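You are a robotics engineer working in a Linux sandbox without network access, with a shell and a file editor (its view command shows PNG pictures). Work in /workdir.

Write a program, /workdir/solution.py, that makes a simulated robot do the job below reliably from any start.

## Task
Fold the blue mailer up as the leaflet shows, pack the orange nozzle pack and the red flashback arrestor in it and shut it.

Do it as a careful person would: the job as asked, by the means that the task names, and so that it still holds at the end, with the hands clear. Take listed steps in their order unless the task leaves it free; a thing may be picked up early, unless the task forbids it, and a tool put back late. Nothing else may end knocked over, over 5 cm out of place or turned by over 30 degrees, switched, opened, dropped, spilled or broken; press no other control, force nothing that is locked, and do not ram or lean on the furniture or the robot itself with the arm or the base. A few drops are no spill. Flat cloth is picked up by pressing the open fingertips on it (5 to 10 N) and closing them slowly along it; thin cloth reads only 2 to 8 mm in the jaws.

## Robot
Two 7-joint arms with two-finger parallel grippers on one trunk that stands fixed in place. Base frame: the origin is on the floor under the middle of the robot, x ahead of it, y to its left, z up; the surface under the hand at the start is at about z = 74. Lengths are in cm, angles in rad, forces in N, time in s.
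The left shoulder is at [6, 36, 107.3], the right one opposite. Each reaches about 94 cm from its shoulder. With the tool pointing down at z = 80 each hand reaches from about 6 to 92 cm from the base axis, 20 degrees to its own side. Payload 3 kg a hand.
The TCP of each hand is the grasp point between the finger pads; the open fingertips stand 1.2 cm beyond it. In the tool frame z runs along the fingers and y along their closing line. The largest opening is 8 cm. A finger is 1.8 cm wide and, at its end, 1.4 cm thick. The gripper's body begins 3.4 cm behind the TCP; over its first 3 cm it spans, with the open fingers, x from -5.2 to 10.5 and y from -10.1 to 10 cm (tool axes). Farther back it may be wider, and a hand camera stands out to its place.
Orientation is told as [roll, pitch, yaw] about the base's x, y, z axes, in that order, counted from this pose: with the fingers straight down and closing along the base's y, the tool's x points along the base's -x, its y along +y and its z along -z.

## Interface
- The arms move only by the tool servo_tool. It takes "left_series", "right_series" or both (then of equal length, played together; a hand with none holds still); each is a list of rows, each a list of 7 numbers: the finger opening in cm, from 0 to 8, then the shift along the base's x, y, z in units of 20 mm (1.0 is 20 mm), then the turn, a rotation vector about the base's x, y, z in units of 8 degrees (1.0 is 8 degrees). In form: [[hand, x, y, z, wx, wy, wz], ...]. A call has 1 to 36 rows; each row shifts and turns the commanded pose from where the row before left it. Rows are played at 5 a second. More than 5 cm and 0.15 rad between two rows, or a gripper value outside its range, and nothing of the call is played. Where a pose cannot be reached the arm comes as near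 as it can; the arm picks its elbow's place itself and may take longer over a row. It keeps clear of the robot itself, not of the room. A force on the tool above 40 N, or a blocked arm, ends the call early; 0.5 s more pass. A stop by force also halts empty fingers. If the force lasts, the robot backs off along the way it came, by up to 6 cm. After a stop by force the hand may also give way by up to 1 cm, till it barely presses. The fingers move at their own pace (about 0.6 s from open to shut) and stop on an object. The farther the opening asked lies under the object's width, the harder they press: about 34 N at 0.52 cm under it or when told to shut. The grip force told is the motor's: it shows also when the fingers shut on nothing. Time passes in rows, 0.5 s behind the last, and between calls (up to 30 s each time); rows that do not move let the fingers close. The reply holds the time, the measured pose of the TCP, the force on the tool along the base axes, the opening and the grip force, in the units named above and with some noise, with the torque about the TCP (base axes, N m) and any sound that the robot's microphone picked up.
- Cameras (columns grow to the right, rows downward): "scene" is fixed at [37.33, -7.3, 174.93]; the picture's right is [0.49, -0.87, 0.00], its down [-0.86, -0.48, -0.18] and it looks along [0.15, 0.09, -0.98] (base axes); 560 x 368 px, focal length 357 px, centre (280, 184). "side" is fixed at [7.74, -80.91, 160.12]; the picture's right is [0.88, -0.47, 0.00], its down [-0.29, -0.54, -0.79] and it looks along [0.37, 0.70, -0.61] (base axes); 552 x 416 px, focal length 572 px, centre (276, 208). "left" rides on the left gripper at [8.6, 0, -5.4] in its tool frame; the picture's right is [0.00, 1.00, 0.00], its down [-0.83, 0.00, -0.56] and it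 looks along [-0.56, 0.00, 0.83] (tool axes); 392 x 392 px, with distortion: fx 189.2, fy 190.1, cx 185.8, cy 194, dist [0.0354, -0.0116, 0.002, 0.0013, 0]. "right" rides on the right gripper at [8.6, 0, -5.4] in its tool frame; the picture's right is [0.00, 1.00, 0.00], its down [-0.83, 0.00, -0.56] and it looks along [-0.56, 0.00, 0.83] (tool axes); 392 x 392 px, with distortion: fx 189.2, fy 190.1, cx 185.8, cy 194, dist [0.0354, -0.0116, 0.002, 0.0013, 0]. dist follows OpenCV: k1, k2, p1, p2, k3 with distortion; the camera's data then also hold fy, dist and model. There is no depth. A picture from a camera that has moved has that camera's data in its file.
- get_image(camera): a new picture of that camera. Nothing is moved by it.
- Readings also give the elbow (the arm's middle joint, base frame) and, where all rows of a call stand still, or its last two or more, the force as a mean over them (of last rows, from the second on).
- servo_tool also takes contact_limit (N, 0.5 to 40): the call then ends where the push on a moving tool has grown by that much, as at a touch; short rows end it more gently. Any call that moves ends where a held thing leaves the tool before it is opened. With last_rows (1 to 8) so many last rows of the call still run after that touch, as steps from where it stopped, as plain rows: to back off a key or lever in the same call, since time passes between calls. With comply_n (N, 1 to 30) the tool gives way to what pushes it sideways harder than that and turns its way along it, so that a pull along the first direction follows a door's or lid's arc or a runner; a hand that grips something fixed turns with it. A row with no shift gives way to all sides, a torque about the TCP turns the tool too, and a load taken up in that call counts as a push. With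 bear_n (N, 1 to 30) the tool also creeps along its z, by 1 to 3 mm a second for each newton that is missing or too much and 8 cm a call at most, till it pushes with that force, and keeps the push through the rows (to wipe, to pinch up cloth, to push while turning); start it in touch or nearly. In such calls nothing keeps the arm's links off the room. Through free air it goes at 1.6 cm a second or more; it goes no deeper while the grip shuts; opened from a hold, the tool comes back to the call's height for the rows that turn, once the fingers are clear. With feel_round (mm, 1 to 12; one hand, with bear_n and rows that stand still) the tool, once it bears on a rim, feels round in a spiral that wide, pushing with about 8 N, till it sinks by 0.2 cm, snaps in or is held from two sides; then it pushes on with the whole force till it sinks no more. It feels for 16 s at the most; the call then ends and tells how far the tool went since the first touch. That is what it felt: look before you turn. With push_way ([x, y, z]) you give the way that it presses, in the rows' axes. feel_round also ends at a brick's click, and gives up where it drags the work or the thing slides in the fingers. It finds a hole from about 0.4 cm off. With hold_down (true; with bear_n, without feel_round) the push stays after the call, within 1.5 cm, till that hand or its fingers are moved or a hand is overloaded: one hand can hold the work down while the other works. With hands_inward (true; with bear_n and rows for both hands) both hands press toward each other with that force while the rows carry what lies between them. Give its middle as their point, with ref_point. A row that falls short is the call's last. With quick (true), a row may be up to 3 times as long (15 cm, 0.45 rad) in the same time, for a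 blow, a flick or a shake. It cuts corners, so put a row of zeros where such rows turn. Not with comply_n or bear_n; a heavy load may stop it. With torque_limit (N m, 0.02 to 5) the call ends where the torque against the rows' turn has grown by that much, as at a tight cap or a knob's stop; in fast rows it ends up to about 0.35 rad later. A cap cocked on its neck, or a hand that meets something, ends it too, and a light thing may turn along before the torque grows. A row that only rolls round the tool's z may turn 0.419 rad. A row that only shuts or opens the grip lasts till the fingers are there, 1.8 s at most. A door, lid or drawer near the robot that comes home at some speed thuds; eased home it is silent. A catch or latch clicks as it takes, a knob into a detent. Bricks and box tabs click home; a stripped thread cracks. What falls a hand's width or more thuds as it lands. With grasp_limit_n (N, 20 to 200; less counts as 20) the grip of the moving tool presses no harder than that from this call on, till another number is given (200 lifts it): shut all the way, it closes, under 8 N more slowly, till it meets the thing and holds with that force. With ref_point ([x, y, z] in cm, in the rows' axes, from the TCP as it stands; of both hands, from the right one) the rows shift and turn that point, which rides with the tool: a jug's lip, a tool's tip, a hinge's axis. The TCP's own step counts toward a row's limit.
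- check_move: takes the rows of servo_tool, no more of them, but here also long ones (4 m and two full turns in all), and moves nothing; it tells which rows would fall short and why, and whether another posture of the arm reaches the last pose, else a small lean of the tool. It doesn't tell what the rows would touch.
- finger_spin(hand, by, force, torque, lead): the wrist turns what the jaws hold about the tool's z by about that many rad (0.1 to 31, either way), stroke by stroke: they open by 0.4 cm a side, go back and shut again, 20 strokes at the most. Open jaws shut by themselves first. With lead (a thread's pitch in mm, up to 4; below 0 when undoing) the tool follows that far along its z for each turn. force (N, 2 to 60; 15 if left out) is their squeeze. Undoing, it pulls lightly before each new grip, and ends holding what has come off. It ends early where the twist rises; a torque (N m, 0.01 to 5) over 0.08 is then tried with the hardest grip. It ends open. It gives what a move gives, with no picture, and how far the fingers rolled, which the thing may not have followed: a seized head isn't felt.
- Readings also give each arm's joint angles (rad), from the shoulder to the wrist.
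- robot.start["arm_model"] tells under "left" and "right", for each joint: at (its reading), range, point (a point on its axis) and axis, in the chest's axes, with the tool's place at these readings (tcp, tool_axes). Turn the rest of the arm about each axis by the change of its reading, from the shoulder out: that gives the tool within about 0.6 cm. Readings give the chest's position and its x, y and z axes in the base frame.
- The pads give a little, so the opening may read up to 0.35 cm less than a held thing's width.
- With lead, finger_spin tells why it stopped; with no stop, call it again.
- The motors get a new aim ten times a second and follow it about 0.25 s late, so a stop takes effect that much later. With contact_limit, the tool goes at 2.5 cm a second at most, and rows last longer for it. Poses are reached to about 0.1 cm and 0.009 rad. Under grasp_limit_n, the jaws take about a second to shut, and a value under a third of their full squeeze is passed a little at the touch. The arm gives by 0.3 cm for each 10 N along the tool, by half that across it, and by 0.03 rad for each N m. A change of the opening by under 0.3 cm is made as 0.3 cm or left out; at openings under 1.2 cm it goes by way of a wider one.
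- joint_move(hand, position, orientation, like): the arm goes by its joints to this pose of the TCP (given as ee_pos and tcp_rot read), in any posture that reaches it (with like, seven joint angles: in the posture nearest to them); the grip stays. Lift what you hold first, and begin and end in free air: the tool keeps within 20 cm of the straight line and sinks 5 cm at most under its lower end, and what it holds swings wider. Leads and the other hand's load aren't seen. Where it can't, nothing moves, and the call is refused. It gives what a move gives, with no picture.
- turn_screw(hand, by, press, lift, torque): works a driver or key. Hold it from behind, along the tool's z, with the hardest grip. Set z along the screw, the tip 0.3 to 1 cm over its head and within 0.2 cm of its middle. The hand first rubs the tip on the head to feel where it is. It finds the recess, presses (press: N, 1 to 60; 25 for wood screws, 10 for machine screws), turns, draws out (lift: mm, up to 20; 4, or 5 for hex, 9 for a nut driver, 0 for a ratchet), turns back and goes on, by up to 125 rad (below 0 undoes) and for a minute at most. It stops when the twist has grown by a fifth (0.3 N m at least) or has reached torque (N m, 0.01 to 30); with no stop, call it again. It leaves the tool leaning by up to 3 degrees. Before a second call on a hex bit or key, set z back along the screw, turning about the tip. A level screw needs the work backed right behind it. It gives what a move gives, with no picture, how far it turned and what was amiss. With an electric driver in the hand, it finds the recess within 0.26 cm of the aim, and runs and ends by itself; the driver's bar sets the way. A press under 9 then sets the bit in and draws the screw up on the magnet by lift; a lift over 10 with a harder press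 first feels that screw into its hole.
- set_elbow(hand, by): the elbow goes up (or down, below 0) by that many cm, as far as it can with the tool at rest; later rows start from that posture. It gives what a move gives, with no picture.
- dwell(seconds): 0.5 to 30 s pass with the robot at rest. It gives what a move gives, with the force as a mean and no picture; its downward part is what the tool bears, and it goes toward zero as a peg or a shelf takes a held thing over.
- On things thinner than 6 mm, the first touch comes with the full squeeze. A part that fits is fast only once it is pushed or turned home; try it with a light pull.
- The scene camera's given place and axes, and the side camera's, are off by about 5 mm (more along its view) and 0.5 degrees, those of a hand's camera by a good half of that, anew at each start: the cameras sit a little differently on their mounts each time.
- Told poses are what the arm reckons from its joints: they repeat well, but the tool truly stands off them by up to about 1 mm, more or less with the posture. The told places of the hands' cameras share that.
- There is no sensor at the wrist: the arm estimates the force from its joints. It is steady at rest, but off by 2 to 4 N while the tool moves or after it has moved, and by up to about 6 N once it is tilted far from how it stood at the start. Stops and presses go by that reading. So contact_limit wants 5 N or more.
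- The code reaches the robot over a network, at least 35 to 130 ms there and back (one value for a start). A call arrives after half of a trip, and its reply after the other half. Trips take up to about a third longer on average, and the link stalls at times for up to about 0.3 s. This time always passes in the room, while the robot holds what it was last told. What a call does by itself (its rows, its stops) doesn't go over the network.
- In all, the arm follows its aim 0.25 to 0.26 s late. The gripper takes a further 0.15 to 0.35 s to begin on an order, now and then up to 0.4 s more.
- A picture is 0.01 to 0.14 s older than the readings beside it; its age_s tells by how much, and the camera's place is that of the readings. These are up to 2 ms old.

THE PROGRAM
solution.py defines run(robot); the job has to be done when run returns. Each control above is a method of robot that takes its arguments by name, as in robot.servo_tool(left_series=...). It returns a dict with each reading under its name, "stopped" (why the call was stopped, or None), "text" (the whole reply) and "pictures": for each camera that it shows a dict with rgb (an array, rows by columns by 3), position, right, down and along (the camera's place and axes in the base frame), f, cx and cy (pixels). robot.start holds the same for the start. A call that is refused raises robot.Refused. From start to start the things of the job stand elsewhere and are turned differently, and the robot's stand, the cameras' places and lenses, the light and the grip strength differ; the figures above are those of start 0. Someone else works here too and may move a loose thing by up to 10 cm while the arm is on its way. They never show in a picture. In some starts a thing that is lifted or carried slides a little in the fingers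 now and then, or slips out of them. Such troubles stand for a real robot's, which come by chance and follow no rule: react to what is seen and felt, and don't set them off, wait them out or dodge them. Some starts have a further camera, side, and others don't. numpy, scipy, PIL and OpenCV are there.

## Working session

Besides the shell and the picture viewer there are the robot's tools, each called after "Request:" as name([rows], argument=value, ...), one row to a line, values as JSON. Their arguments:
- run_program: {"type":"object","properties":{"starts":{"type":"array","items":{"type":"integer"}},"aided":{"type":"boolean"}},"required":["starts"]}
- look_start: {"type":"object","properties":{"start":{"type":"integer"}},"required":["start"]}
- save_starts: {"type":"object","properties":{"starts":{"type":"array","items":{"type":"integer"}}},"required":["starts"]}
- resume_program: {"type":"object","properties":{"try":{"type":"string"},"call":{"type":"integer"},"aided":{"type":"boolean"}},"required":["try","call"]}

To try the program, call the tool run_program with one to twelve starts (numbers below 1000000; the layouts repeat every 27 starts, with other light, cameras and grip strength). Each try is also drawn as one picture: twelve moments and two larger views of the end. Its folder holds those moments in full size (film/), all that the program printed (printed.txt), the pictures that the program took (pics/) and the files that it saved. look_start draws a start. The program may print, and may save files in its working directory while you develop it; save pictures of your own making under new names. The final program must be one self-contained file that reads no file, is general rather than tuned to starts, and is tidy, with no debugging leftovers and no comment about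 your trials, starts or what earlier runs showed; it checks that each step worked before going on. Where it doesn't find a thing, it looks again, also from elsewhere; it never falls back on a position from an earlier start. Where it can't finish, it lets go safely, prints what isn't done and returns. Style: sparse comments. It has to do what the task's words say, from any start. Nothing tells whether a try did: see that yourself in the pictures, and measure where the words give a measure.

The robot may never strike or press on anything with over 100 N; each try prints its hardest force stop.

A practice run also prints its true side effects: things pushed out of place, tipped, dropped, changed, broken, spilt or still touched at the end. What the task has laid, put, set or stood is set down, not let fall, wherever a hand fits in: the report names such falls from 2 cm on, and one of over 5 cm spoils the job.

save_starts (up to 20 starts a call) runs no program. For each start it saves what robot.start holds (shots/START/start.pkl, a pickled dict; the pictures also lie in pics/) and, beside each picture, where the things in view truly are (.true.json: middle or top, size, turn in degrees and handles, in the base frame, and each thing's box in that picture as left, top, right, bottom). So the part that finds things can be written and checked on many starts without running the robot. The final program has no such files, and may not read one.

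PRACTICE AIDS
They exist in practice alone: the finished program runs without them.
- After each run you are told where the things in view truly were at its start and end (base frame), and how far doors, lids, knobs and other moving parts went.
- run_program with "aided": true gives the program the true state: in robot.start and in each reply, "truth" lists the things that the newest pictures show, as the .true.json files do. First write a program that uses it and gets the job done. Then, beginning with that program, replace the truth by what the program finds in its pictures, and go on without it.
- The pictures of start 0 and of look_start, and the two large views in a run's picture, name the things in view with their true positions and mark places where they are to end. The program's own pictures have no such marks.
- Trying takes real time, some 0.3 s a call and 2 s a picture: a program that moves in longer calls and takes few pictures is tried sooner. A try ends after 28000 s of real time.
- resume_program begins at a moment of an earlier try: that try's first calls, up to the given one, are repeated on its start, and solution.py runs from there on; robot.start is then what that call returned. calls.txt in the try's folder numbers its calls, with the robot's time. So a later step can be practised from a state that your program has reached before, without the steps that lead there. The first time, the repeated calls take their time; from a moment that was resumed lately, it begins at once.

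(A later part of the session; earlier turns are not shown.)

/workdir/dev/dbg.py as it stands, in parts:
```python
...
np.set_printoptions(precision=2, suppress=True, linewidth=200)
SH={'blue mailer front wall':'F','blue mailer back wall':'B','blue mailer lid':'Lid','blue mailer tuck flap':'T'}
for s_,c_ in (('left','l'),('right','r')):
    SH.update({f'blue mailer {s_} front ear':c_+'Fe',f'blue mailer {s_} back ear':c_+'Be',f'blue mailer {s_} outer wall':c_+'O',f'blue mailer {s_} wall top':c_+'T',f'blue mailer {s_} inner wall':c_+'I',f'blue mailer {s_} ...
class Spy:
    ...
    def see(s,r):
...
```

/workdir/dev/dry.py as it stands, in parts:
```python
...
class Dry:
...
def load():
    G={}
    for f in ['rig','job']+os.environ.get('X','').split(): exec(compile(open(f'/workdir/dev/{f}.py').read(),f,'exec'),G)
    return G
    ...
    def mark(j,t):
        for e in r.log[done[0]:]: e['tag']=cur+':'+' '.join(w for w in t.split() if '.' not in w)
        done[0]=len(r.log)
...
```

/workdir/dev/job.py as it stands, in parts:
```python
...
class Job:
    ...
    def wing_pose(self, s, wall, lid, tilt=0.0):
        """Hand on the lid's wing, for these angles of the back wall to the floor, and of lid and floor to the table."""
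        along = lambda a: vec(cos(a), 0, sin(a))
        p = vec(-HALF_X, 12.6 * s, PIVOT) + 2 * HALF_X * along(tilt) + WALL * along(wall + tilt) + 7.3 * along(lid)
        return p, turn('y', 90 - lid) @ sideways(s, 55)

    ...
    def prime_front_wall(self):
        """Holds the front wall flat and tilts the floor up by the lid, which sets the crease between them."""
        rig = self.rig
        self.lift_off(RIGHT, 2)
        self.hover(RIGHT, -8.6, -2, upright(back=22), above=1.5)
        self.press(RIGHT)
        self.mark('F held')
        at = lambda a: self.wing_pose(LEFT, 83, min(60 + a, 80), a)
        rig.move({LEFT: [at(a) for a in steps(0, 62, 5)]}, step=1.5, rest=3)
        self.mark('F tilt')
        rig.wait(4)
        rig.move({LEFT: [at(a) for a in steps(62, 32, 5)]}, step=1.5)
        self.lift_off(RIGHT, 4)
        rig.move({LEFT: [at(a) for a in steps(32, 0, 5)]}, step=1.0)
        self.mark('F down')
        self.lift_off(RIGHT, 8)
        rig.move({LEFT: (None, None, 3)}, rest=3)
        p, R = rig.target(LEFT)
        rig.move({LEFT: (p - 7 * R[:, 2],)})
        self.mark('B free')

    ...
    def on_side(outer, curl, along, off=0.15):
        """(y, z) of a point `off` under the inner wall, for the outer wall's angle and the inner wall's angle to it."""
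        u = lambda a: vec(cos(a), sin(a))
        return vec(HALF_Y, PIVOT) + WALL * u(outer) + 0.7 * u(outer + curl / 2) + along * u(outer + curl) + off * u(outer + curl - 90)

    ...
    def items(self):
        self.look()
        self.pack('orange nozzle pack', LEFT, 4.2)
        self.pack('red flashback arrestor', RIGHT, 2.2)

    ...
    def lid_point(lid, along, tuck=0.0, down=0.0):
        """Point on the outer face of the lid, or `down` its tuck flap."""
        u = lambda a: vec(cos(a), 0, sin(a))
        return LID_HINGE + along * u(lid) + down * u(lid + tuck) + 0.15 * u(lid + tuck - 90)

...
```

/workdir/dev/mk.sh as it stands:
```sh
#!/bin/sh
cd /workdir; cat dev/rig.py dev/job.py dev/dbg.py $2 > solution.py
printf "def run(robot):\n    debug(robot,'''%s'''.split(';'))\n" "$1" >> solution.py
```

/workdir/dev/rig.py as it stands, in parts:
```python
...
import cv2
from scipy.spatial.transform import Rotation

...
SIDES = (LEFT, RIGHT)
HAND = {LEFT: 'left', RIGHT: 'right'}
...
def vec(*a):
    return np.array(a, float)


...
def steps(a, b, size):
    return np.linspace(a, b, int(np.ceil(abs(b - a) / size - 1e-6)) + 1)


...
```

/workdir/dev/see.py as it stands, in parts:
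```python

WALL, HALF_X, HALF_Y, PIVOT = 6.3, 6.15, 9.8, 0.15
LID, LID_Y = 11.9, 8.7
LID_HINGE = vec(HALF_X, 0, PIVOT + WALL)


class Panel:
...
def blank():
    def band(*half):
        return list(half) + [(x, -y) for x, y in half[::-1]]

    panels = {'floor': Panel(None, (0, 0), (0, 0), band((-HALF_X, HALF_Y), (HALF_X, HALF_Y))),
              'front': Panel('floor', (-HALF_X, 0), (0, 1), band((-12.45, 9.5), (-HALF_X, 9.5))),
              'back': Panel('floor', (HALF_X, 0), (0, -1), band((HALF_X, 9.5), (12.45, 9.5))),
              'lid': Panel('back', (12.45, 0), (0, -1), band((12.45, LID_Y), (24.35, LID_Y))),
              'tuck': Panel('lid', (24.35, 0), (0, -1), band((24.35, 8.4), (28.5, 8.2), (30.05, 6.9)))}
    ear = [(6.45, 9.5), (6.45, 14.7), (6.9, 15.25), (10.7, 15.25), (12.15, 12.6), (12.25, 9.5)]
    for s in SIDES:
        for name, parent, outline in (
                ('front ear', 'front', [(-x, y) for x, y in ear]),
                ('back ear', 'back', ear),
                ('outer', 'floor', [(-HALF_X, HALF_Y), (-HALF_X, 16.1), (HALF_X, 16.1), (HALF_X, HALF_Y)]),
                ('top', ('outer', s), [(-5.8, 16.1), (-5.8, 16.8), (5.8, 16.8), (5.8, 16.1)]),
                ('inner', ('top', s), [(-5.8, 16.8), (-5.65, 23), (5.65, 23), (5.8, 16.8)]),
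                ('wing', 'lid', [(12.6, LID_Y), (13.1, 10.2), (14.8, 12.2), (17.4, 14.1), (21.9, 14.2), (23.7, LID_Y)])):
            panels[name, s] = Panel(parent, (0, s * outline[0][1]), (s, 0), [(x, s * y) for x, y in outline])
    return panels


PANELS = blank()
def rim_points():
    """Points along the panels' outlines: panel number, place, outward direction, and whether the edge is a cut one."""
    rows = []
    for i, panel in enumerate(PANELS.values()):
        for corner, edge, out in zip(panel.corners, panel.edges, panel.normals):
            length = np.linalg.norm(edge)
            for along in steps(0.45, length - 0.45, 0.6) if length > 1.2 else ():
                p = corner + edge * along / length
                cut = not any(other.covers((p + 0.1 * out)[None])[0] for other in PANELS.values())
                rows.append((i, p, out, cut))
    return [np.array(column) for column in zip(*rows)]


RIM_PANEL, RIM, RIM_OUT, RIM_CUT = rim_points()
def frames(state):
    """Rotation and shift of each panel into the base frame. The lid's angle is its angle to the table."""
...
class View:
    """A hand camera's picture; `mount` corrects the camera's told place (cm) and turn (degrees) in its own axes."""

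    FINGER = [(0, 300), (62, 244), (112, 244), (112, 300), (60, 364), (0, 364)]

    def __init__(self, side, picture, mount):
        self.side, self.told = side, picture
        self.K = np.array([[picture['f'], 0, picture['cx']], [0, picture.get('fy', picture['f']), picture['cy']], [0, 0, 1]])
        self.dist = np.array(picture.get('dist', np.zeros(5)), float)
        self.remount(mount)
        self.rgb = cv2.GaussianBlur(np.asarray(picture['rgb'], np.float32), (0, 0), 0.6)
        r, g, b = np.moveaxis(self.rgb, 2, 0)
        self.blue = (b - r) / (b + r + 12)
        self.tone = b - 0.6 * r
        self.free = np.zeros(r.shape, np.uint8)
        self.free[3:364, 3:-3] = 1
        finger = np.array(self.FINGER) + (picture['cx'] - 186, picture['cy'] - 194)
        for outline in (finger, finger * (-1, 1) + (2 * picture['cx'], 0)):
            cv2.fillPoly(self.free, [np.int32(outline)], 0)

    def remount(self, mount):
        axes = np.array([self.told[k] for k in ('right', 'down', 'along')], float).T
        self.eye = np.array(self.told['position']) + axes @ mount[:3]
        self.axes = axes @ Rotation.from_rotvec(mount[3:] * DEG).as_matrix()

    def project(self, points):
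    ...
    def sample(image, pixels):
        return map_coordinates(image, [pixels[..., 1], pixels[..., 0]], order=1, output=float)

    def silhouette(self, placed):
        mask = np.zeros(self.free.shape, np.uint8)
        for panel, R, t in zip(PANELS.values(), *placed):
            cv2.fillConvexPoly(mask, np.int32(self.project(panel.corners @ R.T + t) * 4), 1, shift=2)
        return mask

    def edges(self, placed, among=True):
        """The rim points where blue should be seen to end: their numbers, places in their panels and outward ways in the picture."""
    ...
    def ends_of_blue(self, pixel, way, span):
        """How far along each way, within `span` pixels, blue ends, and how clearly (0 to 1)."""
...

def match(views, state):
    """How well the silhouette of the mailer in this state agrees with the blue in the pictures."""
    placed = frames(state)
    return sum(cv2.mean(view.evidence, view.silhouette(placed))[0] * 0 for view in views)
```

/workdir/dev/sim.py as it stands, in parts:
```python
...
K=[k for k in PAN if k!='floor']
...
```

View /workdir/viz/a.png

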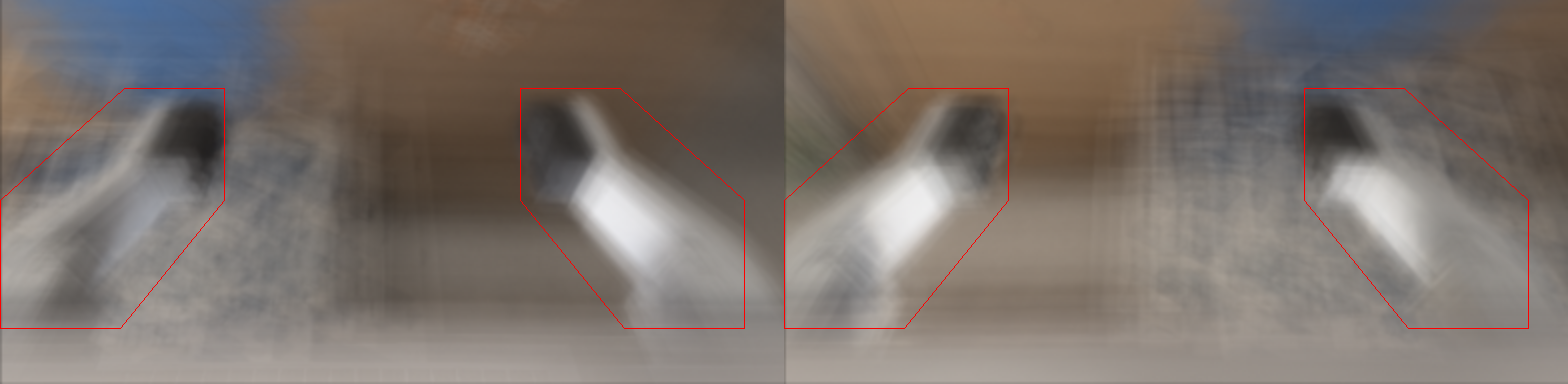

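```bash
cd /workdir; python3 - <<'E'
s=open('dev/see.py').read()
s=s[:s.index('def match(')]
s=s.replace("FINGER = [(0, 300), (62, 244), (112, 244), (112, 300), (60, 364), (0, 364)]","FINGER = np.array([(210, 122), (126, 46), (70, 46), (70, 110), (124, 175), (210, 175)])")
s=s.replace("""        finger = np.array(self.FINGER) + (picture['cx'] - 186, picture['cy'] - 194)
        for outline in (finger, finger * (-1, 1) + (2 * picture['cx'], 0)):
            cv2.fillPoly(self.free, [np.int32(outline)], 0)
""","""        for s in SIDES:
            cv2.fillPoly(self.free, [np.int32(self.FINGER * (s, 1) + self.K[:2, 2])], 0)
        self.evidence = np.clip((self.blue - 0.15) * 10, -1, 1) * self.free
""")
s+='''def agreement(views, state):
    """Blue pixels inside the mailer's silhouette, less the other pixels in it."""
    placed = frames(state)
    return sum(float(view.evidence[view.silhouette(placed) > 0].sum()) for view in views)


def climb(views, state, names, sizes=(4, 2, 1, 0.5)):
    """Pattern search for the best silhouette."""
    best = agreement(views, state)
    for size in sizes:
        better = True
        while better:
            better = False
            for name in names:
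                for way in (1, -1):
                    while True:
                        trial = {**state, name: state[name] + way * size * STRIDE.get(name, 2.5)}
                        score = agreement(views, trial)
                        if score < best + 3:
                            break
                        state, best, better = trial, score, True
    return state, best


def swing(views, state, name, angles):
    """The angle of one flap at which its rim is seen best."""
    among = RIM_PANEL == list(PANELS).index(name)
    scores = []
    for a in angles:
        placed = frames({**state, name: a})
        scores.append(sum((view.ends_of_blue(*view.edges(placed, among)[2:], 1)[1] - 0.2).sum() for view in views))
    return angles[int(np.argmax(scores))]


def refine(views, state, names, mounts=None):
    """Fits the named values, and the cameras' mounts if given, to the blue edges. Also returns the share of edges that fit."""
    start = np.array([state[n] for n in names] + [v for s in mounts or () for v in mounts[s]])
    spread = np.array([6 * STRIDE.get(n, 1.5) for n in names] + [0.3] * (len(start) - len(names)))

    def unpack(x):
        if mounts:
            mounts.update(zip(mounts, x[len(names):].reshape(-1, 6)))
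            for view in views:
                view.remount(mounts[view.side])
        return {**state, **dict(zip(names, x))}

    x = start.copy()
    for span in (5, 4, 3, 2, 1.5, 1.5):
        placed, marks = frames(unpack(x)), []
        for view in views:
            i, local, pixel, way = view.edges(placed)
            offset, clear = view.ends_of_blue(pixel, way, span)
            marks.append((view, RIM_PANEL[i], local, pixel + offset[:, None] * way, way, clear))

        def misses(x):
            R, t = frames(unpack(x))
            return np.concatenate([((view.project(np.einsum('nij,nj->ni', R[k], local) + t[k]) - pixel) * way).sum(1)
                                   for view, k, local, pixel, way, _ in marks])

        clear = np.concatenate([mark[-1] for mark in marks])
        miss = misses(x)
        slope = np.array([(misses(x + step) - miss) / 0.01 for step in 0.01 * np.eye(len(x))]).T
        step = np.zeros(len(x))
        for _ in range(4):
            weight = clear / (1 + ((miss + slope @ step) / (0.25 * span)) ** 2) / 0.6 ** 2
            step = np.linalg.solve(slope.T * weight @ slope + np.diag(spread ** -2.0), (start - x) / spread ** 2 - slope.T @ (weight * miss))
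        x = x + step
    LAST[:] = marks, misses(x)
    return unpack(x), float(((clear > 0.3) & (np.abs(misses(x)) < 1)).sum() / max(len(clear), 60))


STRIDE = {'x': 0.3, 'y': 0.3, 'yaw': 1.0}
POSE = list(STRIDE)
LAST = []
'''
open('dev/see.py','w').write(s)
s=open('dev/rig.py').read().replace("from scipy.spatial","from scipy.ndimage import map_coordinates\nfrom scipy.spatial")
open('dev/rig.py','w').write(s)
s=open('dev/job.py').read().replace("""WALL, HALF_X, HALF_Y, PIVOT = 6.3, 6.15, 9.8, 0.15
LID, LID_Y, TUCK = 11.9, 8.7, 5.7
LID_HINGE = vec(HALF_X, 0, PIVOT + WALL)
""","")
open('dev/job.py','w').write(s)
E
sed -i 's#cat dev/rig.py dev/job.py#cat dev/rig.py dev/see.py dev/job.py#' dev/mk.sh; sed -i "s/\['rig','job'\]/['rig','see','job']/" dev/dry.py; cat dev/m.py
cat > dev/pe.py <<'E'
import sys,pickle,glob,time
for f in ('rig','see'): exec(compile(open(f'/workdir/dev/{f}.py').read(),f,'exec'))
np.set_printoptions(precision=2,suppress=True,linewidth=200)
NAME={'front':'front wall','back':'back wall','lid':'lid','tuck':'tuck flap'}
for s in SIDES:
    for k,v in {'front ear':'front ear','back ear':'back ear','outer':'outer wall','top':'wall top','inner':'inner wall','wing':'lid wing'}.items(): NAME[k,s]=HAND[s]+' '+v
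def true_state(l):
    t=l['truth']; m=t['blue mailer']; st={k:t.get('blue mailer '+v,{}).get('now',0) for k,v in NAME.items()}
    st['lid']+=st['back']; st.update(x=m['centre'][0],y=m['centre'][1],yaw=m['yaw']+90.); return st
def looks(run): return pickle.load(open(sorted(glob.glob(f'/workdir/runs/{run}*/looks.pkl'))[-1],'rb'))
def views_of(l,mounts): return [View(s,l['pics'][HAND[s]],mounts[s]) for s in SIDES if HAND[s] in l['pics']]
def draw(view,state,sc=3,crop=None,span=1.5):
    im=cv2.resize(np.ascontiguousarray(view.told['rgb'][...,::-1]),None,fx=sc,fy=sc,interpolation=cv2.INTER_CUBIC)
    i,local,pixel,way=view.edges(frames(state)); off,clear=view.ends_of_blue(pixel,way,span)
    for p,c,o in zip(pixel,clear,off): cv2.circle(im,tuple(np.int32(((p+.5)*sc-.5)*4)),5,(0,255,0) if c>.3 and abs(o)<.5 else (0,255,255) if c>.3 else (0,0,255),-1,cv2.LINE_AA,shift=2)
    return im if crop is None else im[crop[1]*sc:crop[3]*sc,crop[0]*sc:crop[2]*sc]
def tile(ims,n):
    H=max(i.shape[0] for i in ims); W=max(i.shape[1] for i in ims); out=np.zeros(((len(ims)+n-1)//n*H,n*W,3),np.uint8)
    for k,i in enumerate(ims): out[k//n*H:k//n*H+i.shape[0],k%n*W:k%n*W+i.shape[1]]=i
    cv2.imwrite('/workdir/viz/a.png',out)
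def calib(L):
    mounts={s:np.zeros(6) for s in SIDES}; V=views_of(L[0],mounts)+views_of(L[1],mounts); t=true_state(L[0])
    st={**{k:0. for k in t},'x':t['x']+1,'y':t['y']-1}
    st,_=climb(V,st,POSE); st,q=refine(V,st,POSE,mounts); return st,q,mounts,V,t
E
cat > /tmp/a.py <<'E'
exec(open('/workdir/dev/pe.py').read())
for run in ('052_start29','052_start33'):
    L=looks(run); t0=time.time(); st,q,mounts,V,t=calib(L)
    print(run,[round(st[k]-t[k],2) for k in POSE],q,mounts,time.time()-t0,LAST[1].std(),len(LAST[1]))
tile([draw(V[0],st,4,(0,80,230,300)),draw(V[2],st,4,(80,100,310,320))],2)
E
python3 /tmp/a.py
```

```text
"""m.py start stages [state] : run in the mock"""
import sys,os; sys.path.insert(0,'/workdir/dev')
from sim import Sim
import view
G={}
for f in ['rig','job','dbg']+os.environ.get('X','').split(): exec(compile(open(f'/workdir/dev/{f}.py').read(),f,'exec'),G)
def go(start,stages,state=None,clear=True,**k):
    if state=='box': state='B=90,F=90,Lid=-36,'+','.join(c+k+'=90' for c in 'lr' for k in('O','T','I','Fe','Be'))
    if state and '=' in state: k['preset']=eval('dict(%s)'%state); state=None
    r=Sim(start,state=state and f'/workdir/viz/{state}.state',**k); G['debug'](r,stages.split(';'))
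    if clear: view.clear(r.log)
    return r
if __name__=='__main__': go(int(sys.argv[1]),sys.argv[2],*sys.argv[3:4])
052_start29 [np.float64(-0.05), np.float64(-0.07), np.float64(0.05)] 0.9159584513692163 {1: array([ 0.24,  0.05,  0.14,  0.08, -0.47, -0.02]), -1: array([ 0.27, -0.28,  0.22, -0.22,  0.14, -0.03])} 0.3131730556488037 0.4628845732997167 1059
052_start33 [np.float64(0.07), np.float64(0.01), np.float64(-0.15)] 0.9304347826086956 {1: array([ 0.4 , -0.2 ,  0.21, -0.15, -0.03,  0.2 ]), -1: array([ 0.22, -0.11,  0.3 ,  0.15,  0.07,  0.23])} 0.3069801330566406 0.4390094655751595 1035
```

View /workdir/viz/a.png

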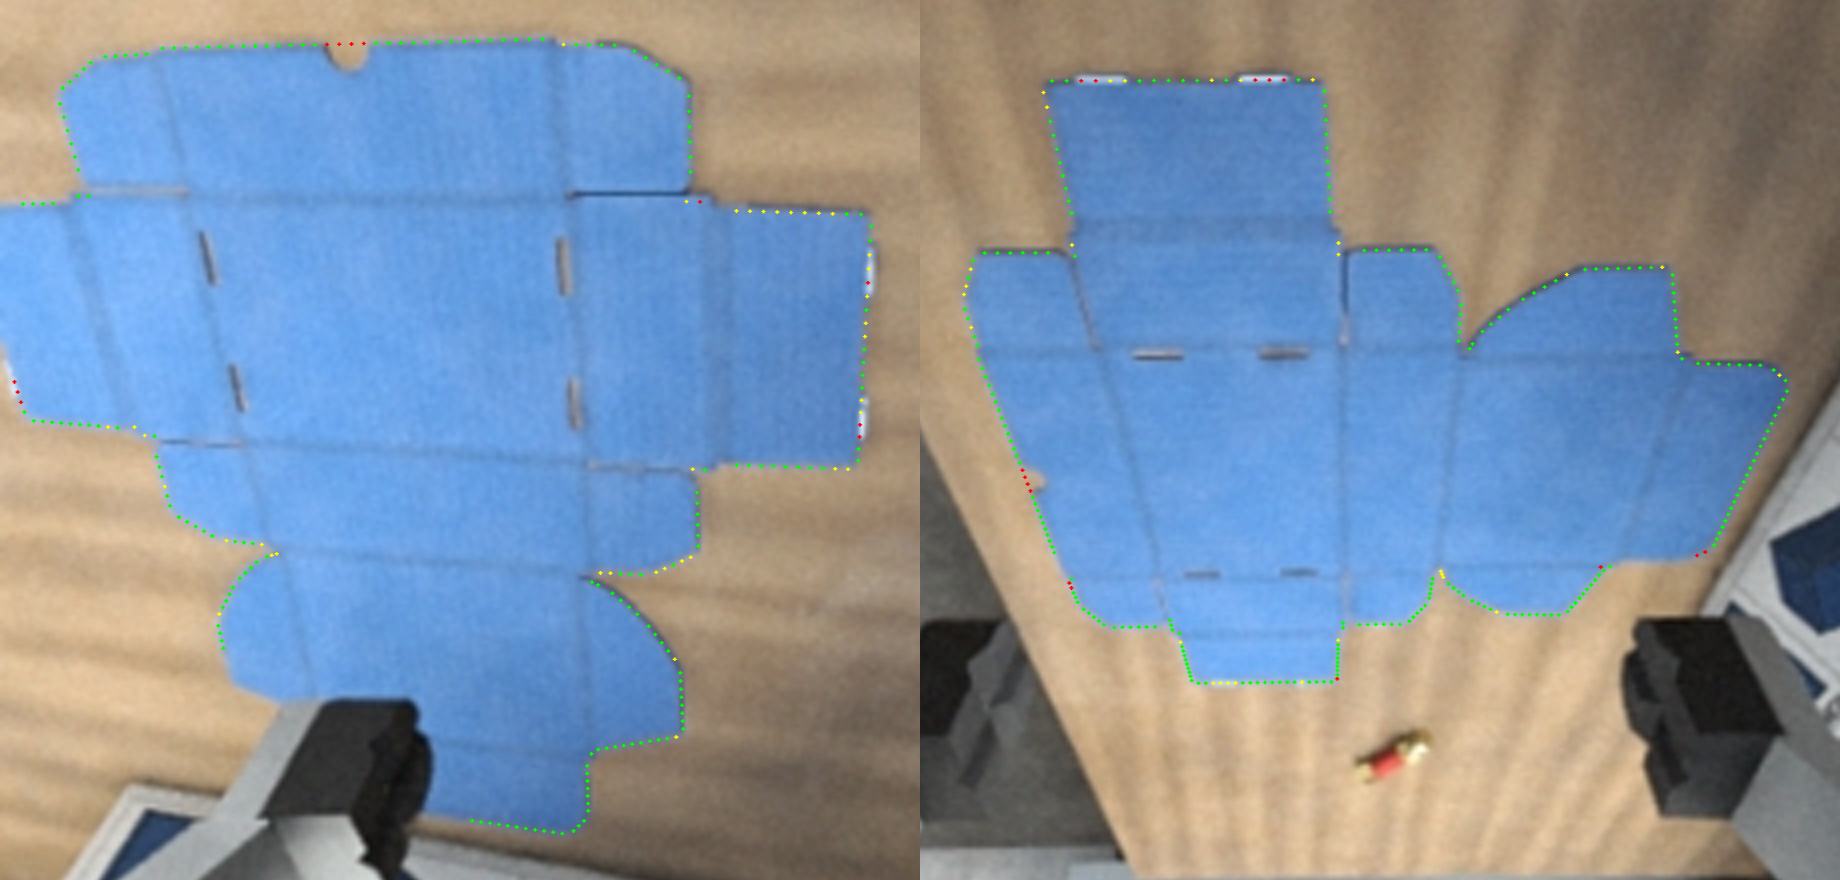

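```bash
cd /workdir; cat > dev/res.py <<'E'
exec(open('/workdir/dev/pe.py').read())
acc={}
for run in sys.argv[1:]:
    L=looks(run); st,q,mounts,V,t=calib(L); placed=frames(st)
    print(run,np.array([st[k]-t[k] for k in POSE]),'%.2f'%q,mounts)
    for v in V:
        i,local,pixel,way=v.edges(placed); off,clear=v.ends_of_blue(pixel,way,2)
        R,tt=placed[0][RIM_PANEL[i]],placed[1][RIM_PANEL[i]]
        sc=((v.project(np.einsum('nij,nj->ni',R,local+.1*RIM_OUT[i])+tt)-pixel)*way).sum(1)*10
        tow=(np.einsum('nij,nj->ni',R,RIM_OUT[i])*(v.eye-np.einsum('nij,nj->ni',R,local)-tt)).sum(1)>0
        for k,o,c,s,w in zip(i,off,clear,sc,tow):
            n=list(PANELS)[RIM_PANEL[k]]; n=n if isinstance(n,str) else n[0]
            if c>.4 and s>2.5: acc.setdefault((n,round(RIM[k,0],1),round(abs(RIM[k,1]),1)),[]).append((o/s,o,w))
last=None
for (n,x,y),v in acc.items():
    if n!=last: print('\n'+n,end=': '); last=n
    if len(v)>=3: print(f'({x},{y}){np.median([a[0] for a in v]):+.2f}',end=' ')
A=np.array([a for v in acc.values() for a in v]); print('\ntoward',np.median(A[A[:,2]>0,1]),'away',np.median(A[A[:,2]==0,1]))
E
python3 dev/res.py 052_start29 052_start33 | cut -c1-900
```

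```text
052_start29 [-0.05 -0.07  0.05] 0.92 {1: array([ 0.24,  0.05,  0.14,  0.08, -0.47, -0.02]), -1: array([ 0.27, -0.28,  0.22, -0.22,  0.14, -0.03])}
052_start33 [ 0.07  0.01 -0.15] 0.93 {1: array([ 0.4 , -0.2 ,  0.21, -0.15, -0.03,  0.2 ]), -1: array([ 0.22, -0.11,  0.3 ,  0.15,  0.07,  0.23])}

front: (-12.4,9.0)-0.00 (-12.4,8.5)-0.00 (-12.4,7.9)-0.01 (-12.4,7.3)-0.01 (-12.4,6.7)+0.01 (-12.4,6.1)+0.00 (-12.4,5.5)+0.01 (-12.4,5.0)+0.00 (-12.4,4.4)+0.01 (-12.4,3.8)+0.01 (-12.4,3.2)+0.00 (-12.4,2.6)+0.00 (-12.4,2.0)-0.02 (-12.4,1.5)-0.03 
lid: (23.9,8.7)+0.05 
tuck: (24.8,8.4)-0.07 (25.3,8.4)-0.11 (25.9,8.3)-0.10 (26.4,8.3)-0.08 (27.0,8.3)+0.02 (27.5,8.2)+0.07 (28.1,8.2)-0.02 (28.8,7.9)+0.03 (29.3,7.6)+0.10 (29.7,7.2)+0.02 (30.0,6.4)-0.04 (30.0,5.9)+0.01 (30.0,5.3)+0.04 (30.0,4.7)+0.02 (30.0,4.1)+0.01 (30.0,3.5)+0.04 (30.0,2.9)+0.05 (30.0,2.3)+0.05 (30.0,1.8)+0.04 (30.0,1.2)+0.01 (30.0,0.6)+0.02 
front ear: (-7.4,15.2)-0.00 (-7.9,15.2)-0.01 (-8.5,15.2)-0.00 (-9.1,15.2)-0.04 (-9.7,15.2)-0.02 (-10.2,15.2)-0.03 (-10.9,14.9)-0.02 (-11.2,14.4)-0.02 (-11.4,13.9)-0.02 (-11.7,13.5)-0.02 (-11.9,13.0)-0.06 (-12.2,12.2)-0.07 (-12.2,11.6)-0.06 (-12.2,11.0)-0.05 (-12.2,10.5)-0.03 (-12.2,9.9)+0.01 
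back ear: (7.4,15.2)-0.02 (7.9,15.2)-0.00 (8.5,15.2)+0.01 (9.1,15.2)+0.00 (9.7,15.2)-0.02 (10.2,15.2)-0.01 (10.9,14.9)-0.05 (11.2,14.4)-0.03 (11.4,13.9)-0.04 (11.7,13.5)-0.05 (11.9,13.0)-0.08 (12.2,12.2)-0.11 (12.2,11.6)-0.05 (12.2,11.0)-0.06 (12.2,10.5)-0.07 (12.2,9.9)-0.10 
outer: (-6.2,15.0)+0.02 (-6.2,15.6)+0.11 (6.2,15.7)+0.09 (6.2,15.0)-0.02 
inner: (-5.8,17.2)+0.08 (-5.8,17.8)+0.07 (-5.8,18.4)+0.08 (-5.7,19.0)+0.07 (-5.7,19.6)+0.03 (-5.7,20.2)+0.02 (-5.7,20.8)-0.01 (-5.7,21.4)-0.01 (-5.7,22.0)+0.02 (-5.7,22.6)-0.08 (-5.2,23.0)-0.07 (-4.6,23.0)-0.05 (-4.0,23.0)+0.26 (-3.5,23.0)+0.26 (-2.9,23.0)+0.24 (-2.3,23.0)+0.14 (-1.7,23.0)-0.05 (-1.2,23.0)-0.05 (-0.6,23.0)-0.08 (0.0,23.0)-0.08 (0.6,23.0)-0.07 (1.2,23.0)-0.06 (1.7,23.0)-0.03 (2.3,23.0)+0.19 (2.9,23.0)+0.23 (3.5,23.0)+0.25 (4.0,23.0)+0.25 (4.6,23.0)-0.04 (5.2,23.0)-0.06 (5.7,22.6)-0.07 (5.7,22.0)-0.04 (5.7,21.4)-0.01 (5.7,20.8)-0.02 (5.7,20.2)-0.01 (5.7,19.6)+0.02 (5.7,19.0)+0.05 (5.8,18.4)+0.03 (5.8,17.8)+0.05 (5.8,17.2)+0.06 
wing: (12.8,9.4)-0.13 (13.0,9.8)-0.08 (13.4,10.5)+0.02 (13.8,11.0)+0.07 (14.1,11.4)+0.06 (14.5,11.9)+0.00 (15.2,12.5)-0.03 (15.6,12.8)-0.03 (16.1,13.2)-0.05 (16.6,13.5)-0.07 (17.0,13.8)-0.14 (17.8,14.1)-0.01 (18.4,14.1)+0.01 (18.9,14.1)-0.00 (19.4,14.1)-0.02 (19.9,14.2)-0.04 (20.4,14.2)-0.02 (20.9,14.2)-0.05 (21.5,14.2)-0.07 (22.0,13.8)-0.07 (22.2,13.3)-0.05 (22.4,12.7)+0.00 (22.5,12.2)+0.00 (22.7,11.7)+0.00 (22.9,11.2)+0.02 (23.1,10.7)+0.02 (23.2,10.2)+0.05 (23.4,9.6)+0.05 (23.6,9.1)+0.09 
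tuck: (30.0,6.5)-0.09 
front: (-12.4,0.9)-0.35 
tuck: (30.0,0.0)+0.02 
wing: (12.7,9.1)-0.23 
outer: 
toward -0.11263810260585641 away -0.013594033315218792
```

```bash
cd /workdir; python3 - <<'E'
s=open('dev/see.py').read()
s=s.replace("band((24.35, 8.4), (28.5, 8.2), (30.05, 6.9))","band((24.35, 8.3), (28.6, 8.25), (29.6, 7.55), (30.05, 6.6))")
s=s.replace("(10.7, 15.25), (12.15, 12.6), (12.25, 9.5)","(10.7, 15.25), (12.1, 12.55), (12.2, 9.5)")
s=s.replace("[(-HALF_X, HALF_Y), (-HALF_X, 16.1), (HALF_X, 16.1), (HALF_X, HALF_Y)]","[(-6.25, HALF_Y), (-6.25, 16.1), (6.25, 16.1), (6.25, HALF_Y)]")
s=s.replace("[(-5.8, 16.1), (-5.8, 16.8), (5.8, 16.8), (5.8, 16.1)]","[(-5.9, 16.1), (-5.9, 16.8), (5.9, 16.8), (5.9, 16.1)]")
s=s.replace("[(-5.8, 16.8), (-5.65, 23), (5.65, 23), (5.8, 16.8)]","[(-5.9, 16.8), (-5.6, 22.95), (5.6, 22.95), (5.9, 16.8)]")
s=s.replace("[(12.6, LID_Y), (13.1, 10.2), (14.8, 12.2), (17.4, 14.1), (21.9, 14.2), (23.7, LID_Y)]","[(12.8, LID_Y), (13.1, 10.2), (14.75, 12.2), (17.6, 14.1), (21.85, 14.15), (23.8, LID_Y)]")
s=s.replace("""                rows.append((i, p, out, cut))
""","""                tab = abs(p[1]) > 22.9 and 1.9 < abs(p[0]) < 4.5
                if not tab:
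                    rows.append((i, p, out, cut))
""")
open('dev/see.py','w').write(s)
E
python3 dev/res.py 052_start29 052_start33 | head -2
cat >> dev/pe.py <<'E'
SH={'x':'x','y':'y','yaw':'yaw','front':'F','back':'B','lid':'L','tuck':'T'}
for s in SIDES:
    for k,v in {'front ear':'Fe','back ear':'Be','outer':'O','top':'T','inner':'I','wing':'W'}.items(): SH[k,s]=HAND[s][0]+v
def diff(st,t,names): return ' '.join(f"{SH[k]}{st[k]-t[k]:+.2f}" if k in POSE else f"{SH[k]}{t[k]:.0f}{st[k]-t[k]:+.0f}" for k in names)
E
cat > /tmp/a.py <<'E'
exec(open('/workdir/dev/pe.py').read())
EARS=[(e,s) for s in SIDES for e in('front ear','back ear')]
ims=[]
for run in ('052_start33','052_start29'):
    L=looks(run); st,q,mounts,V,t=calib(L); rng=np.random.default_rng(0)
    for n,l in enumerate(L):
        if n<2 or len(l['pics'])<3 or l['tag']=='primed': continue
        t=true_state(l); V=views_of(l,mounts); t0=time.time()
        names=POSE+[k for k in NAME if abs(t[k])>3 and not(k[0] in('outer','top','inner') and t['outer',k[1]]>85)]
        g={**t,**{k:t[k]+rng.normal()*(1.5 if k in 'xy' else 4) for k in POSE},**{k:t[k]+rng.normal()*6 for k in names[3:]}}
        g,_=climb(V,g,[k for k in names if k not in EARS]); c=diff(g,t,POSE)
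        for e in EARS:
            if e in names and t['outer',e[1]]<20: g[e]=swing(V,g,e,steps(-50,120,3))
        g,q=refine(V,g,names); print(n,l['tag'],'%.2f %d %.1fs'%(q,len(LAST[1]),time.time()-t0),c,'|',diff(g,t,names))
        if run[-1]=='3' and n in(7,9,15,16): ims+=[draw(v,g,3,(0,90,200,330) if v.side>0 else (192,90,392,330)) for v in V]
tile(ims,4)
E
python3 /tmp/a.py
```

```text
052_start29 [-0.05 -0.05 -0.01] 0.95 {1: array([ 0.23,  0.09,  0.16,  0.11, -0.46,  0.02]), -1: array([ 0.31, -0.27,  0.22, -0.21,  0.1 ,  0.  ])}
052_start33 [ 0.07  0.   -0.14] 0.97 {1: array([ 0.37, -0.18,  0.23, -0.13, -0.  ,  0.21]), -1: array([ 0.24, -0.1 ,  0.32,  0.16,  0.05,  0.22])}
2 back_wall 0.97 455 0.2s x+0.19 y-0.05 yaw+0.06 | x+0.04 y+0.02 yaw-0.12
4 front_wall 0.86 460 0.5s x+0.16 y-0.05 yaw-0.55 | x-0.00 y-0.01 yaw-0.61 F30-1 B90-2 L57+2 lBe-40+1 rBe-41+3
5 ears(1) 0.80 398 0.6s x+0.21 y-0.04 yaw-0.38 | x+0.01 y-0.05 yaw-0.50 F83-0 B89-1 L56+1 lBe-40+5 rBe-41-0
6 ears(-1) 0.80 361 0.6s x+0.06 y-0.04 yaw-0.53 | x+0.05 y-0.02 yaw-0.21 F85-4 B88-4 L51-2 lFe96-97 lBe95+5 rBe-41-1
7 side(1) 0.73 380 0.7s x-0.09 y+0.03 yaw-0.04 | x+0.04 y+0.02 yaw-0.30 F85-4 B88-5 L52-3 lFe96-73 lBe95-49 rFe96-98 rBe95-2
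8 side(-1) 0.46 570 0.6s x+0.43 y+0.14 yaw-1.04 | x+0.12 y+0.04 yaw-0.71 F90+11 B88+0 L52+1 lFe90+7 lBe90-1 rFe96-97 rBe95-2
9 items 0.44 512 0.3s x+1.50 y+0.17 yaw-0.57 | x+0.87 y-0.00 yaw-0.11 F90-2 B88+6 L52+1 lFe90-23 lBe90+1 rFe90-3 rBe90+0
14 flaps 0.54 482 0.3s x+0.62 y+0.06 yaw-0.25 | x-0.07 y-0.04 yaw+0.05 F90+1 B88-2 L52+1 lFe90+1 lBe90-2 rFe90-1 rBe90+7
15 lower_lid 0.53 627 0.6s x+0.95 y-0.01 yaw-0.79 | x+1.09 y+0.19 yaw+0.42 F90-4 B90+12 L91-5 T59+12 lFe90+0 lBe90-3 lW103+5 rFe90+8 rBe90+12 rO43+1 rT54-20 rI64+61 rW106-4
16 shut 0.77 458 0.5s x+0.48 y-0.25 yaw-0.18 | x-0.06 y-0.02 yaw+0.31 F90+0 B91-1 L131+0 T59+0 lFe90+1 lBe90-1 lW103-2 rFe90+2 rBe90+6 rO40+2 rT53+10 rI62-13 rW103-2
17 end 0.58 567 0.6s x+0.60 y-0.02 yaw-0.16 | x+0.59 y+0.07 yaw-0.03 F90+0 B90+6 L180+9 T89-4 lFe90+6 lBe90-13 lW103+2 rFe90+5 rBe90-3 rO40+2 rT56-29 rI62+73 rW103-5
2 back_wall 0.96 474 0.2s x+0.04 y-0.05 yaw+0.06 | x-0.05 y-0.02 yaw+0.00
4 front_wall 0.82 418 0.5s x+0.01 y+0.10 yaw-0.05 | x-0.10 y-0.01 yaw+0.05 F31-1 B90-2 L59+4 lBe-42-4 rBe-42-1
5 ears(1) 0.86 477 0.5s x+0.06 y+0.11 yaw+0.12 | x-0.14 y-0.06 yaw+0.14 F44-1 B86-0 L54+1 lBe-42-0 rBe-42-3
6 ears(-1) 0.89 436 0.5s x+0.06 y-0.04 yaw-0.03 | x-0.12 y-0.09 yaw+0.01 F40-1 B82-0 L49+1 lBe-41-1 rBe-42-1
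7 side(1) 0.91 438 0.5s x-0.03 y-0.09 yaw+0.38 | x-0.06 y-0.11 yaw+0.31 F30-1 B82+0 L49+1 lBe-40-0 rBe-40-2
8 side(-1) 0.92 474 0.5s x+0.23 y-0.08 yaw+0.48 | x-0.07 y-0.09 yaw+0.28 F30-1 B82-0 L49+1 lBe-40-0 rBe-40-2
9 items 0.91 475 0.5s x-0.03 y-0.05 yaw+0.24 | x-0.06 y-0.06 yaw+0.30 F30-1 B82-0 L49+1 lBe-40-1 rBe-40-2
14 flaps 0.93 472 0.5s x-0.01 y-0.01 yaw+0.13 | x-0.07 y-0.09 yaw+0.28 F30-1 B82-0 L49+1 lBe-40-0 rBe-40-2
15 end 0.92 464 0.5s x-0.09 y-0.05 yaw+0.32 | x-0.11 y-0.13 yaw+0.28 F30-0 B82+0 L49+0 lBe-40-0 rBe-40-3
```

View /workdir/viz/a.png

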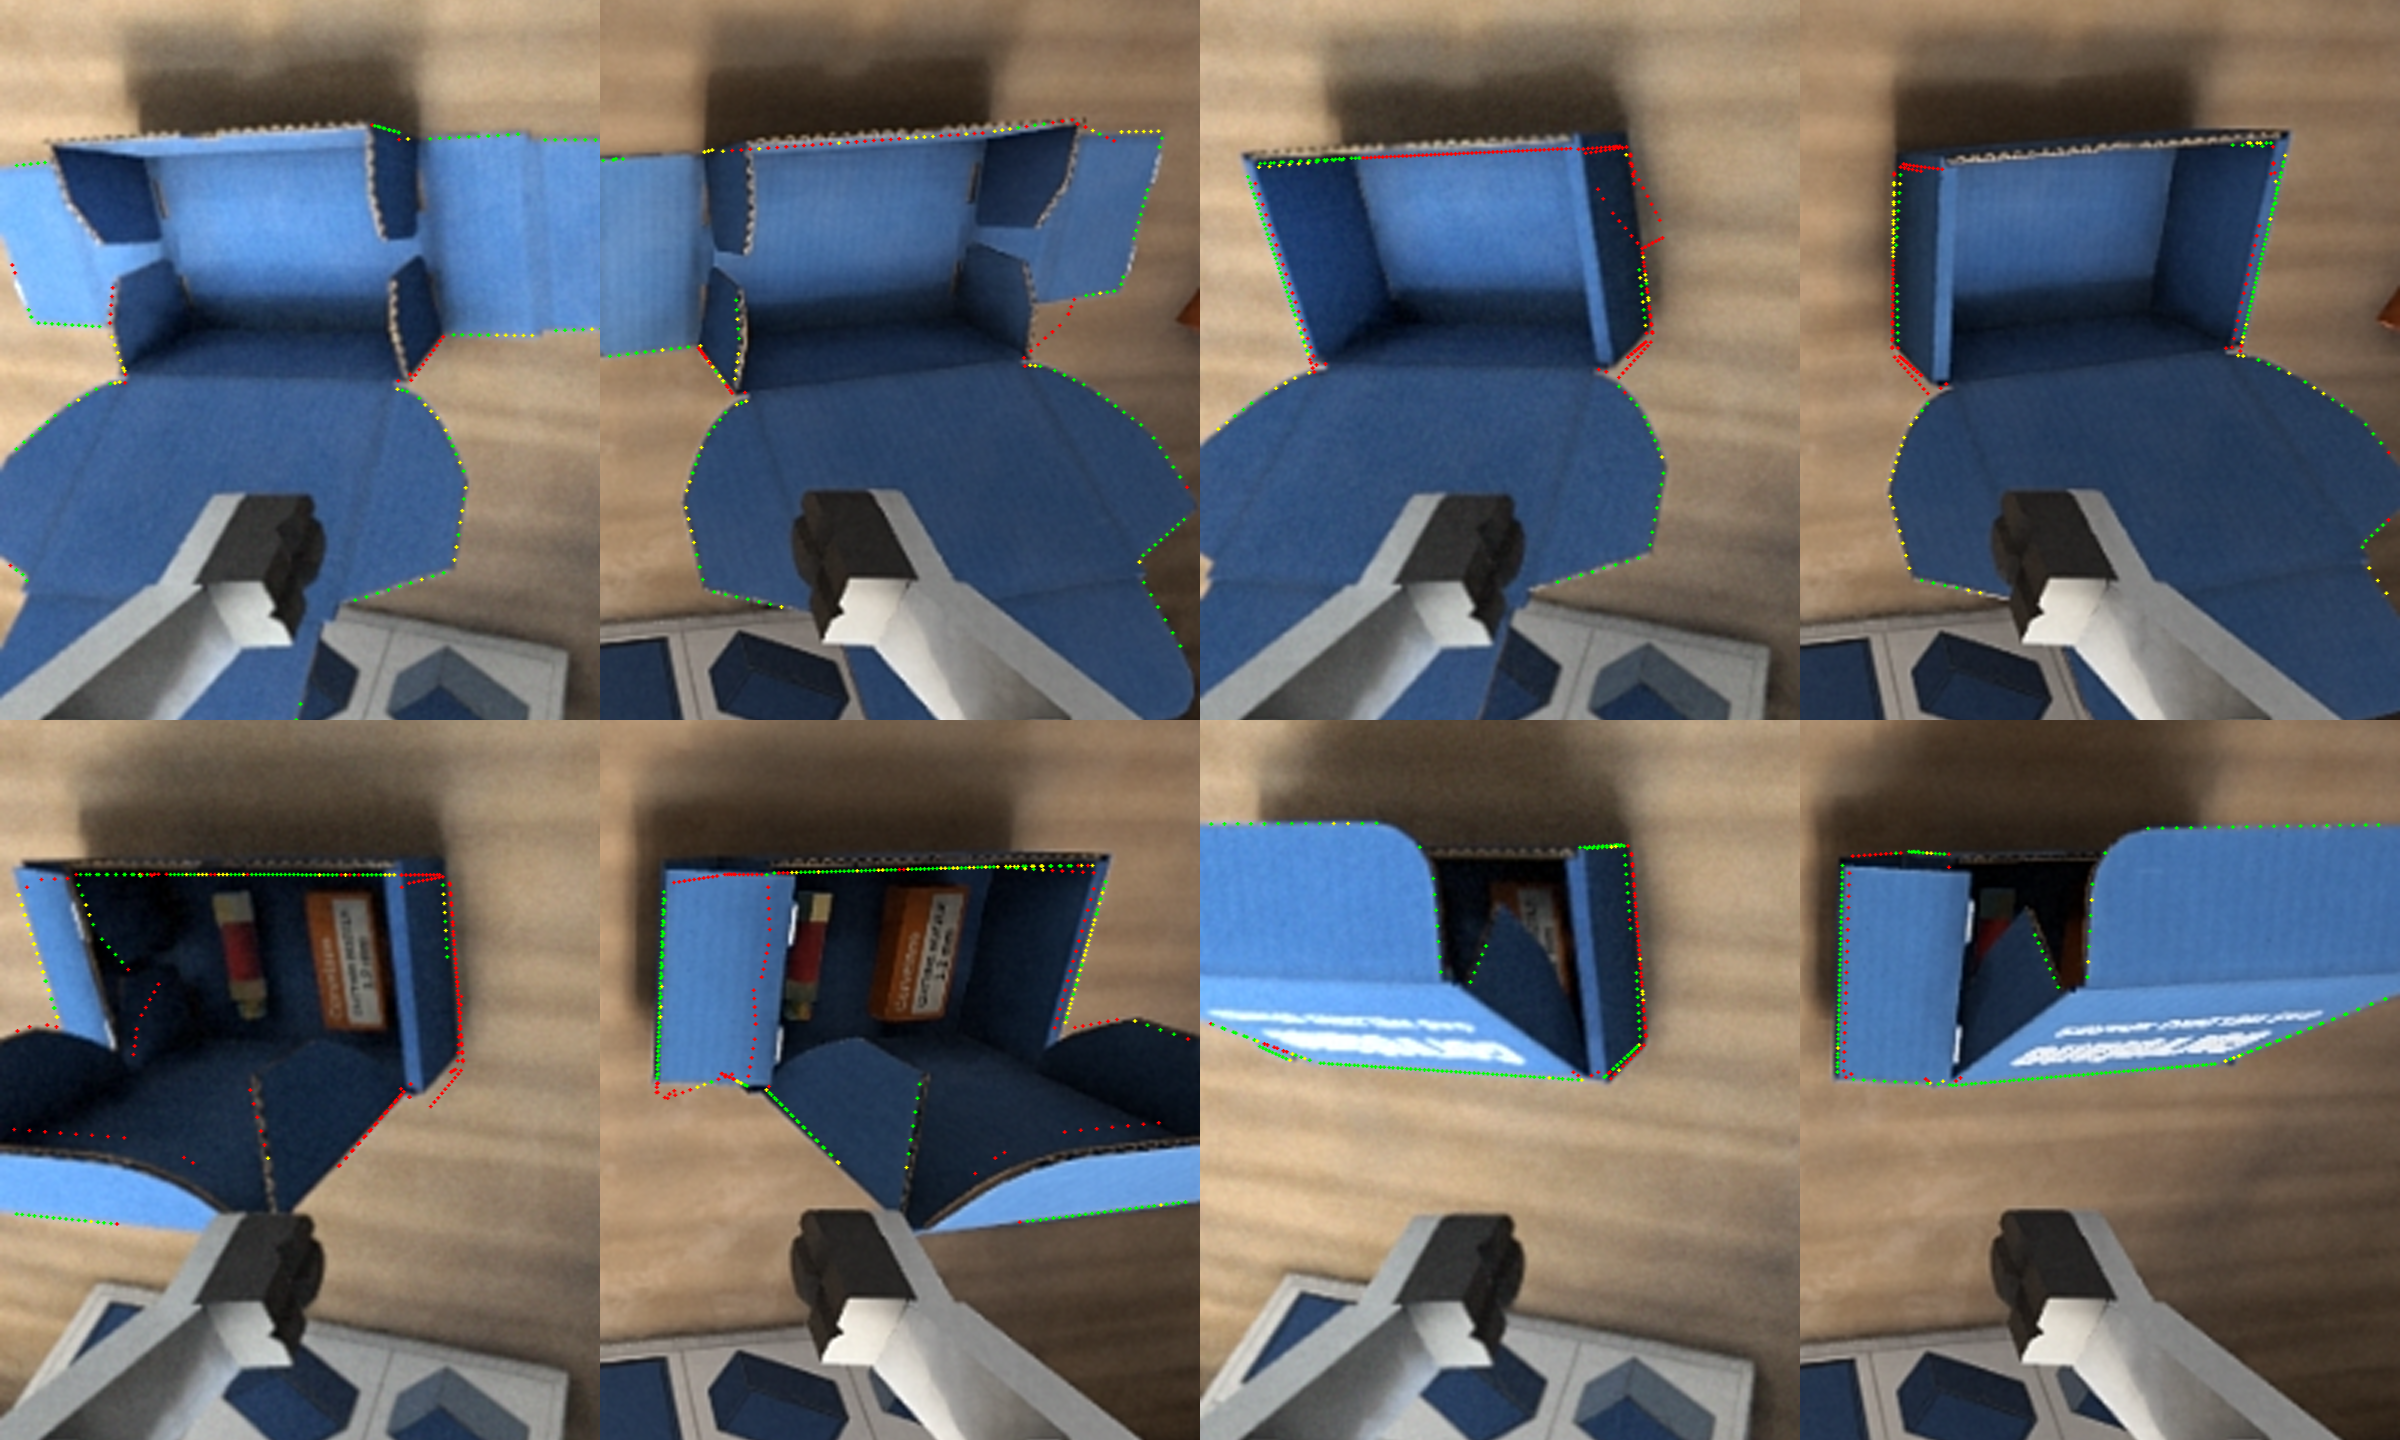

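```bash
cd /workdir; cat > /tmp/a.py <<'E'
exec(open('/workdir/dev/pe.py').read())
L=looks('052_start33'); st,q,mounts,V,t=calib(L); l=L[7]; t=true_state(l); V=views_of(l,mounts); t['yaw']-=.3; t['x']+=.05
for v in V:
  for e in (('front ear',1),('back ear',1)):
    i,local,pixel,way=v.edges(frames(t),RIM_PANEL==list(PANELS).index(e))
    at=np.arange(-4,4.1,1); line=pixel[:,None]+way[:,None]*at[:,None]
    print(v.side,e,len(i))
    if len(i): print(v.sample(v.blue,line).mean(0),v.sample(v.rgb[...,2],line).mean(0).round(),v.sample(v.rgb[...,0],line).mean(0).round(),v.ends_of_blue(pixel,way,1)[1].mean())
E
python3 /tmp/a.py
```

```text
1 ('front ear', 1) 20
[0.45 0.45 0.42 0.34 0.21 0.11 0.05 0.06 0.08] [ 86.  86.  83.  80.  83.  97. 111. 115. 117.] [29. 30. 31. 37. 54. 80. 94. 88. 79.] 0.10775783910976769
1 ('back ear', 1) 20
[ 0.39  0.4   0.37  0.23  0.05 -0.04 -0.05 -0.01  0.06] [ 69.  67.  63.  62.  78. 103. 113. 105. 101.] [ 30.  27.  26.  38.  72. 114. 128. 115. 104.] 0.021349031684775362
-1 ('front ear', 1) 20
[0.36 0.37 0.36 0.26 0.13 0.04 0.01 0.02 0.04] [ 62.  62.  65.  76.  96. 112. 108. 106. 110.] [ 26.  26.  28.  43.  74. 104. 106. 102. 100.] 0.0
-1 ('back ear', 1) 10
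[0.34 0.33 0.3  0.21 0.09 0.02 0.02 0.04 0.06] [ 75.  78.  77.  76.  84.  96. 103. 111. 114.] [ 34.  36.  39.  48.  70.  94. 101. 103. 102.] 0.28459495350460096
```

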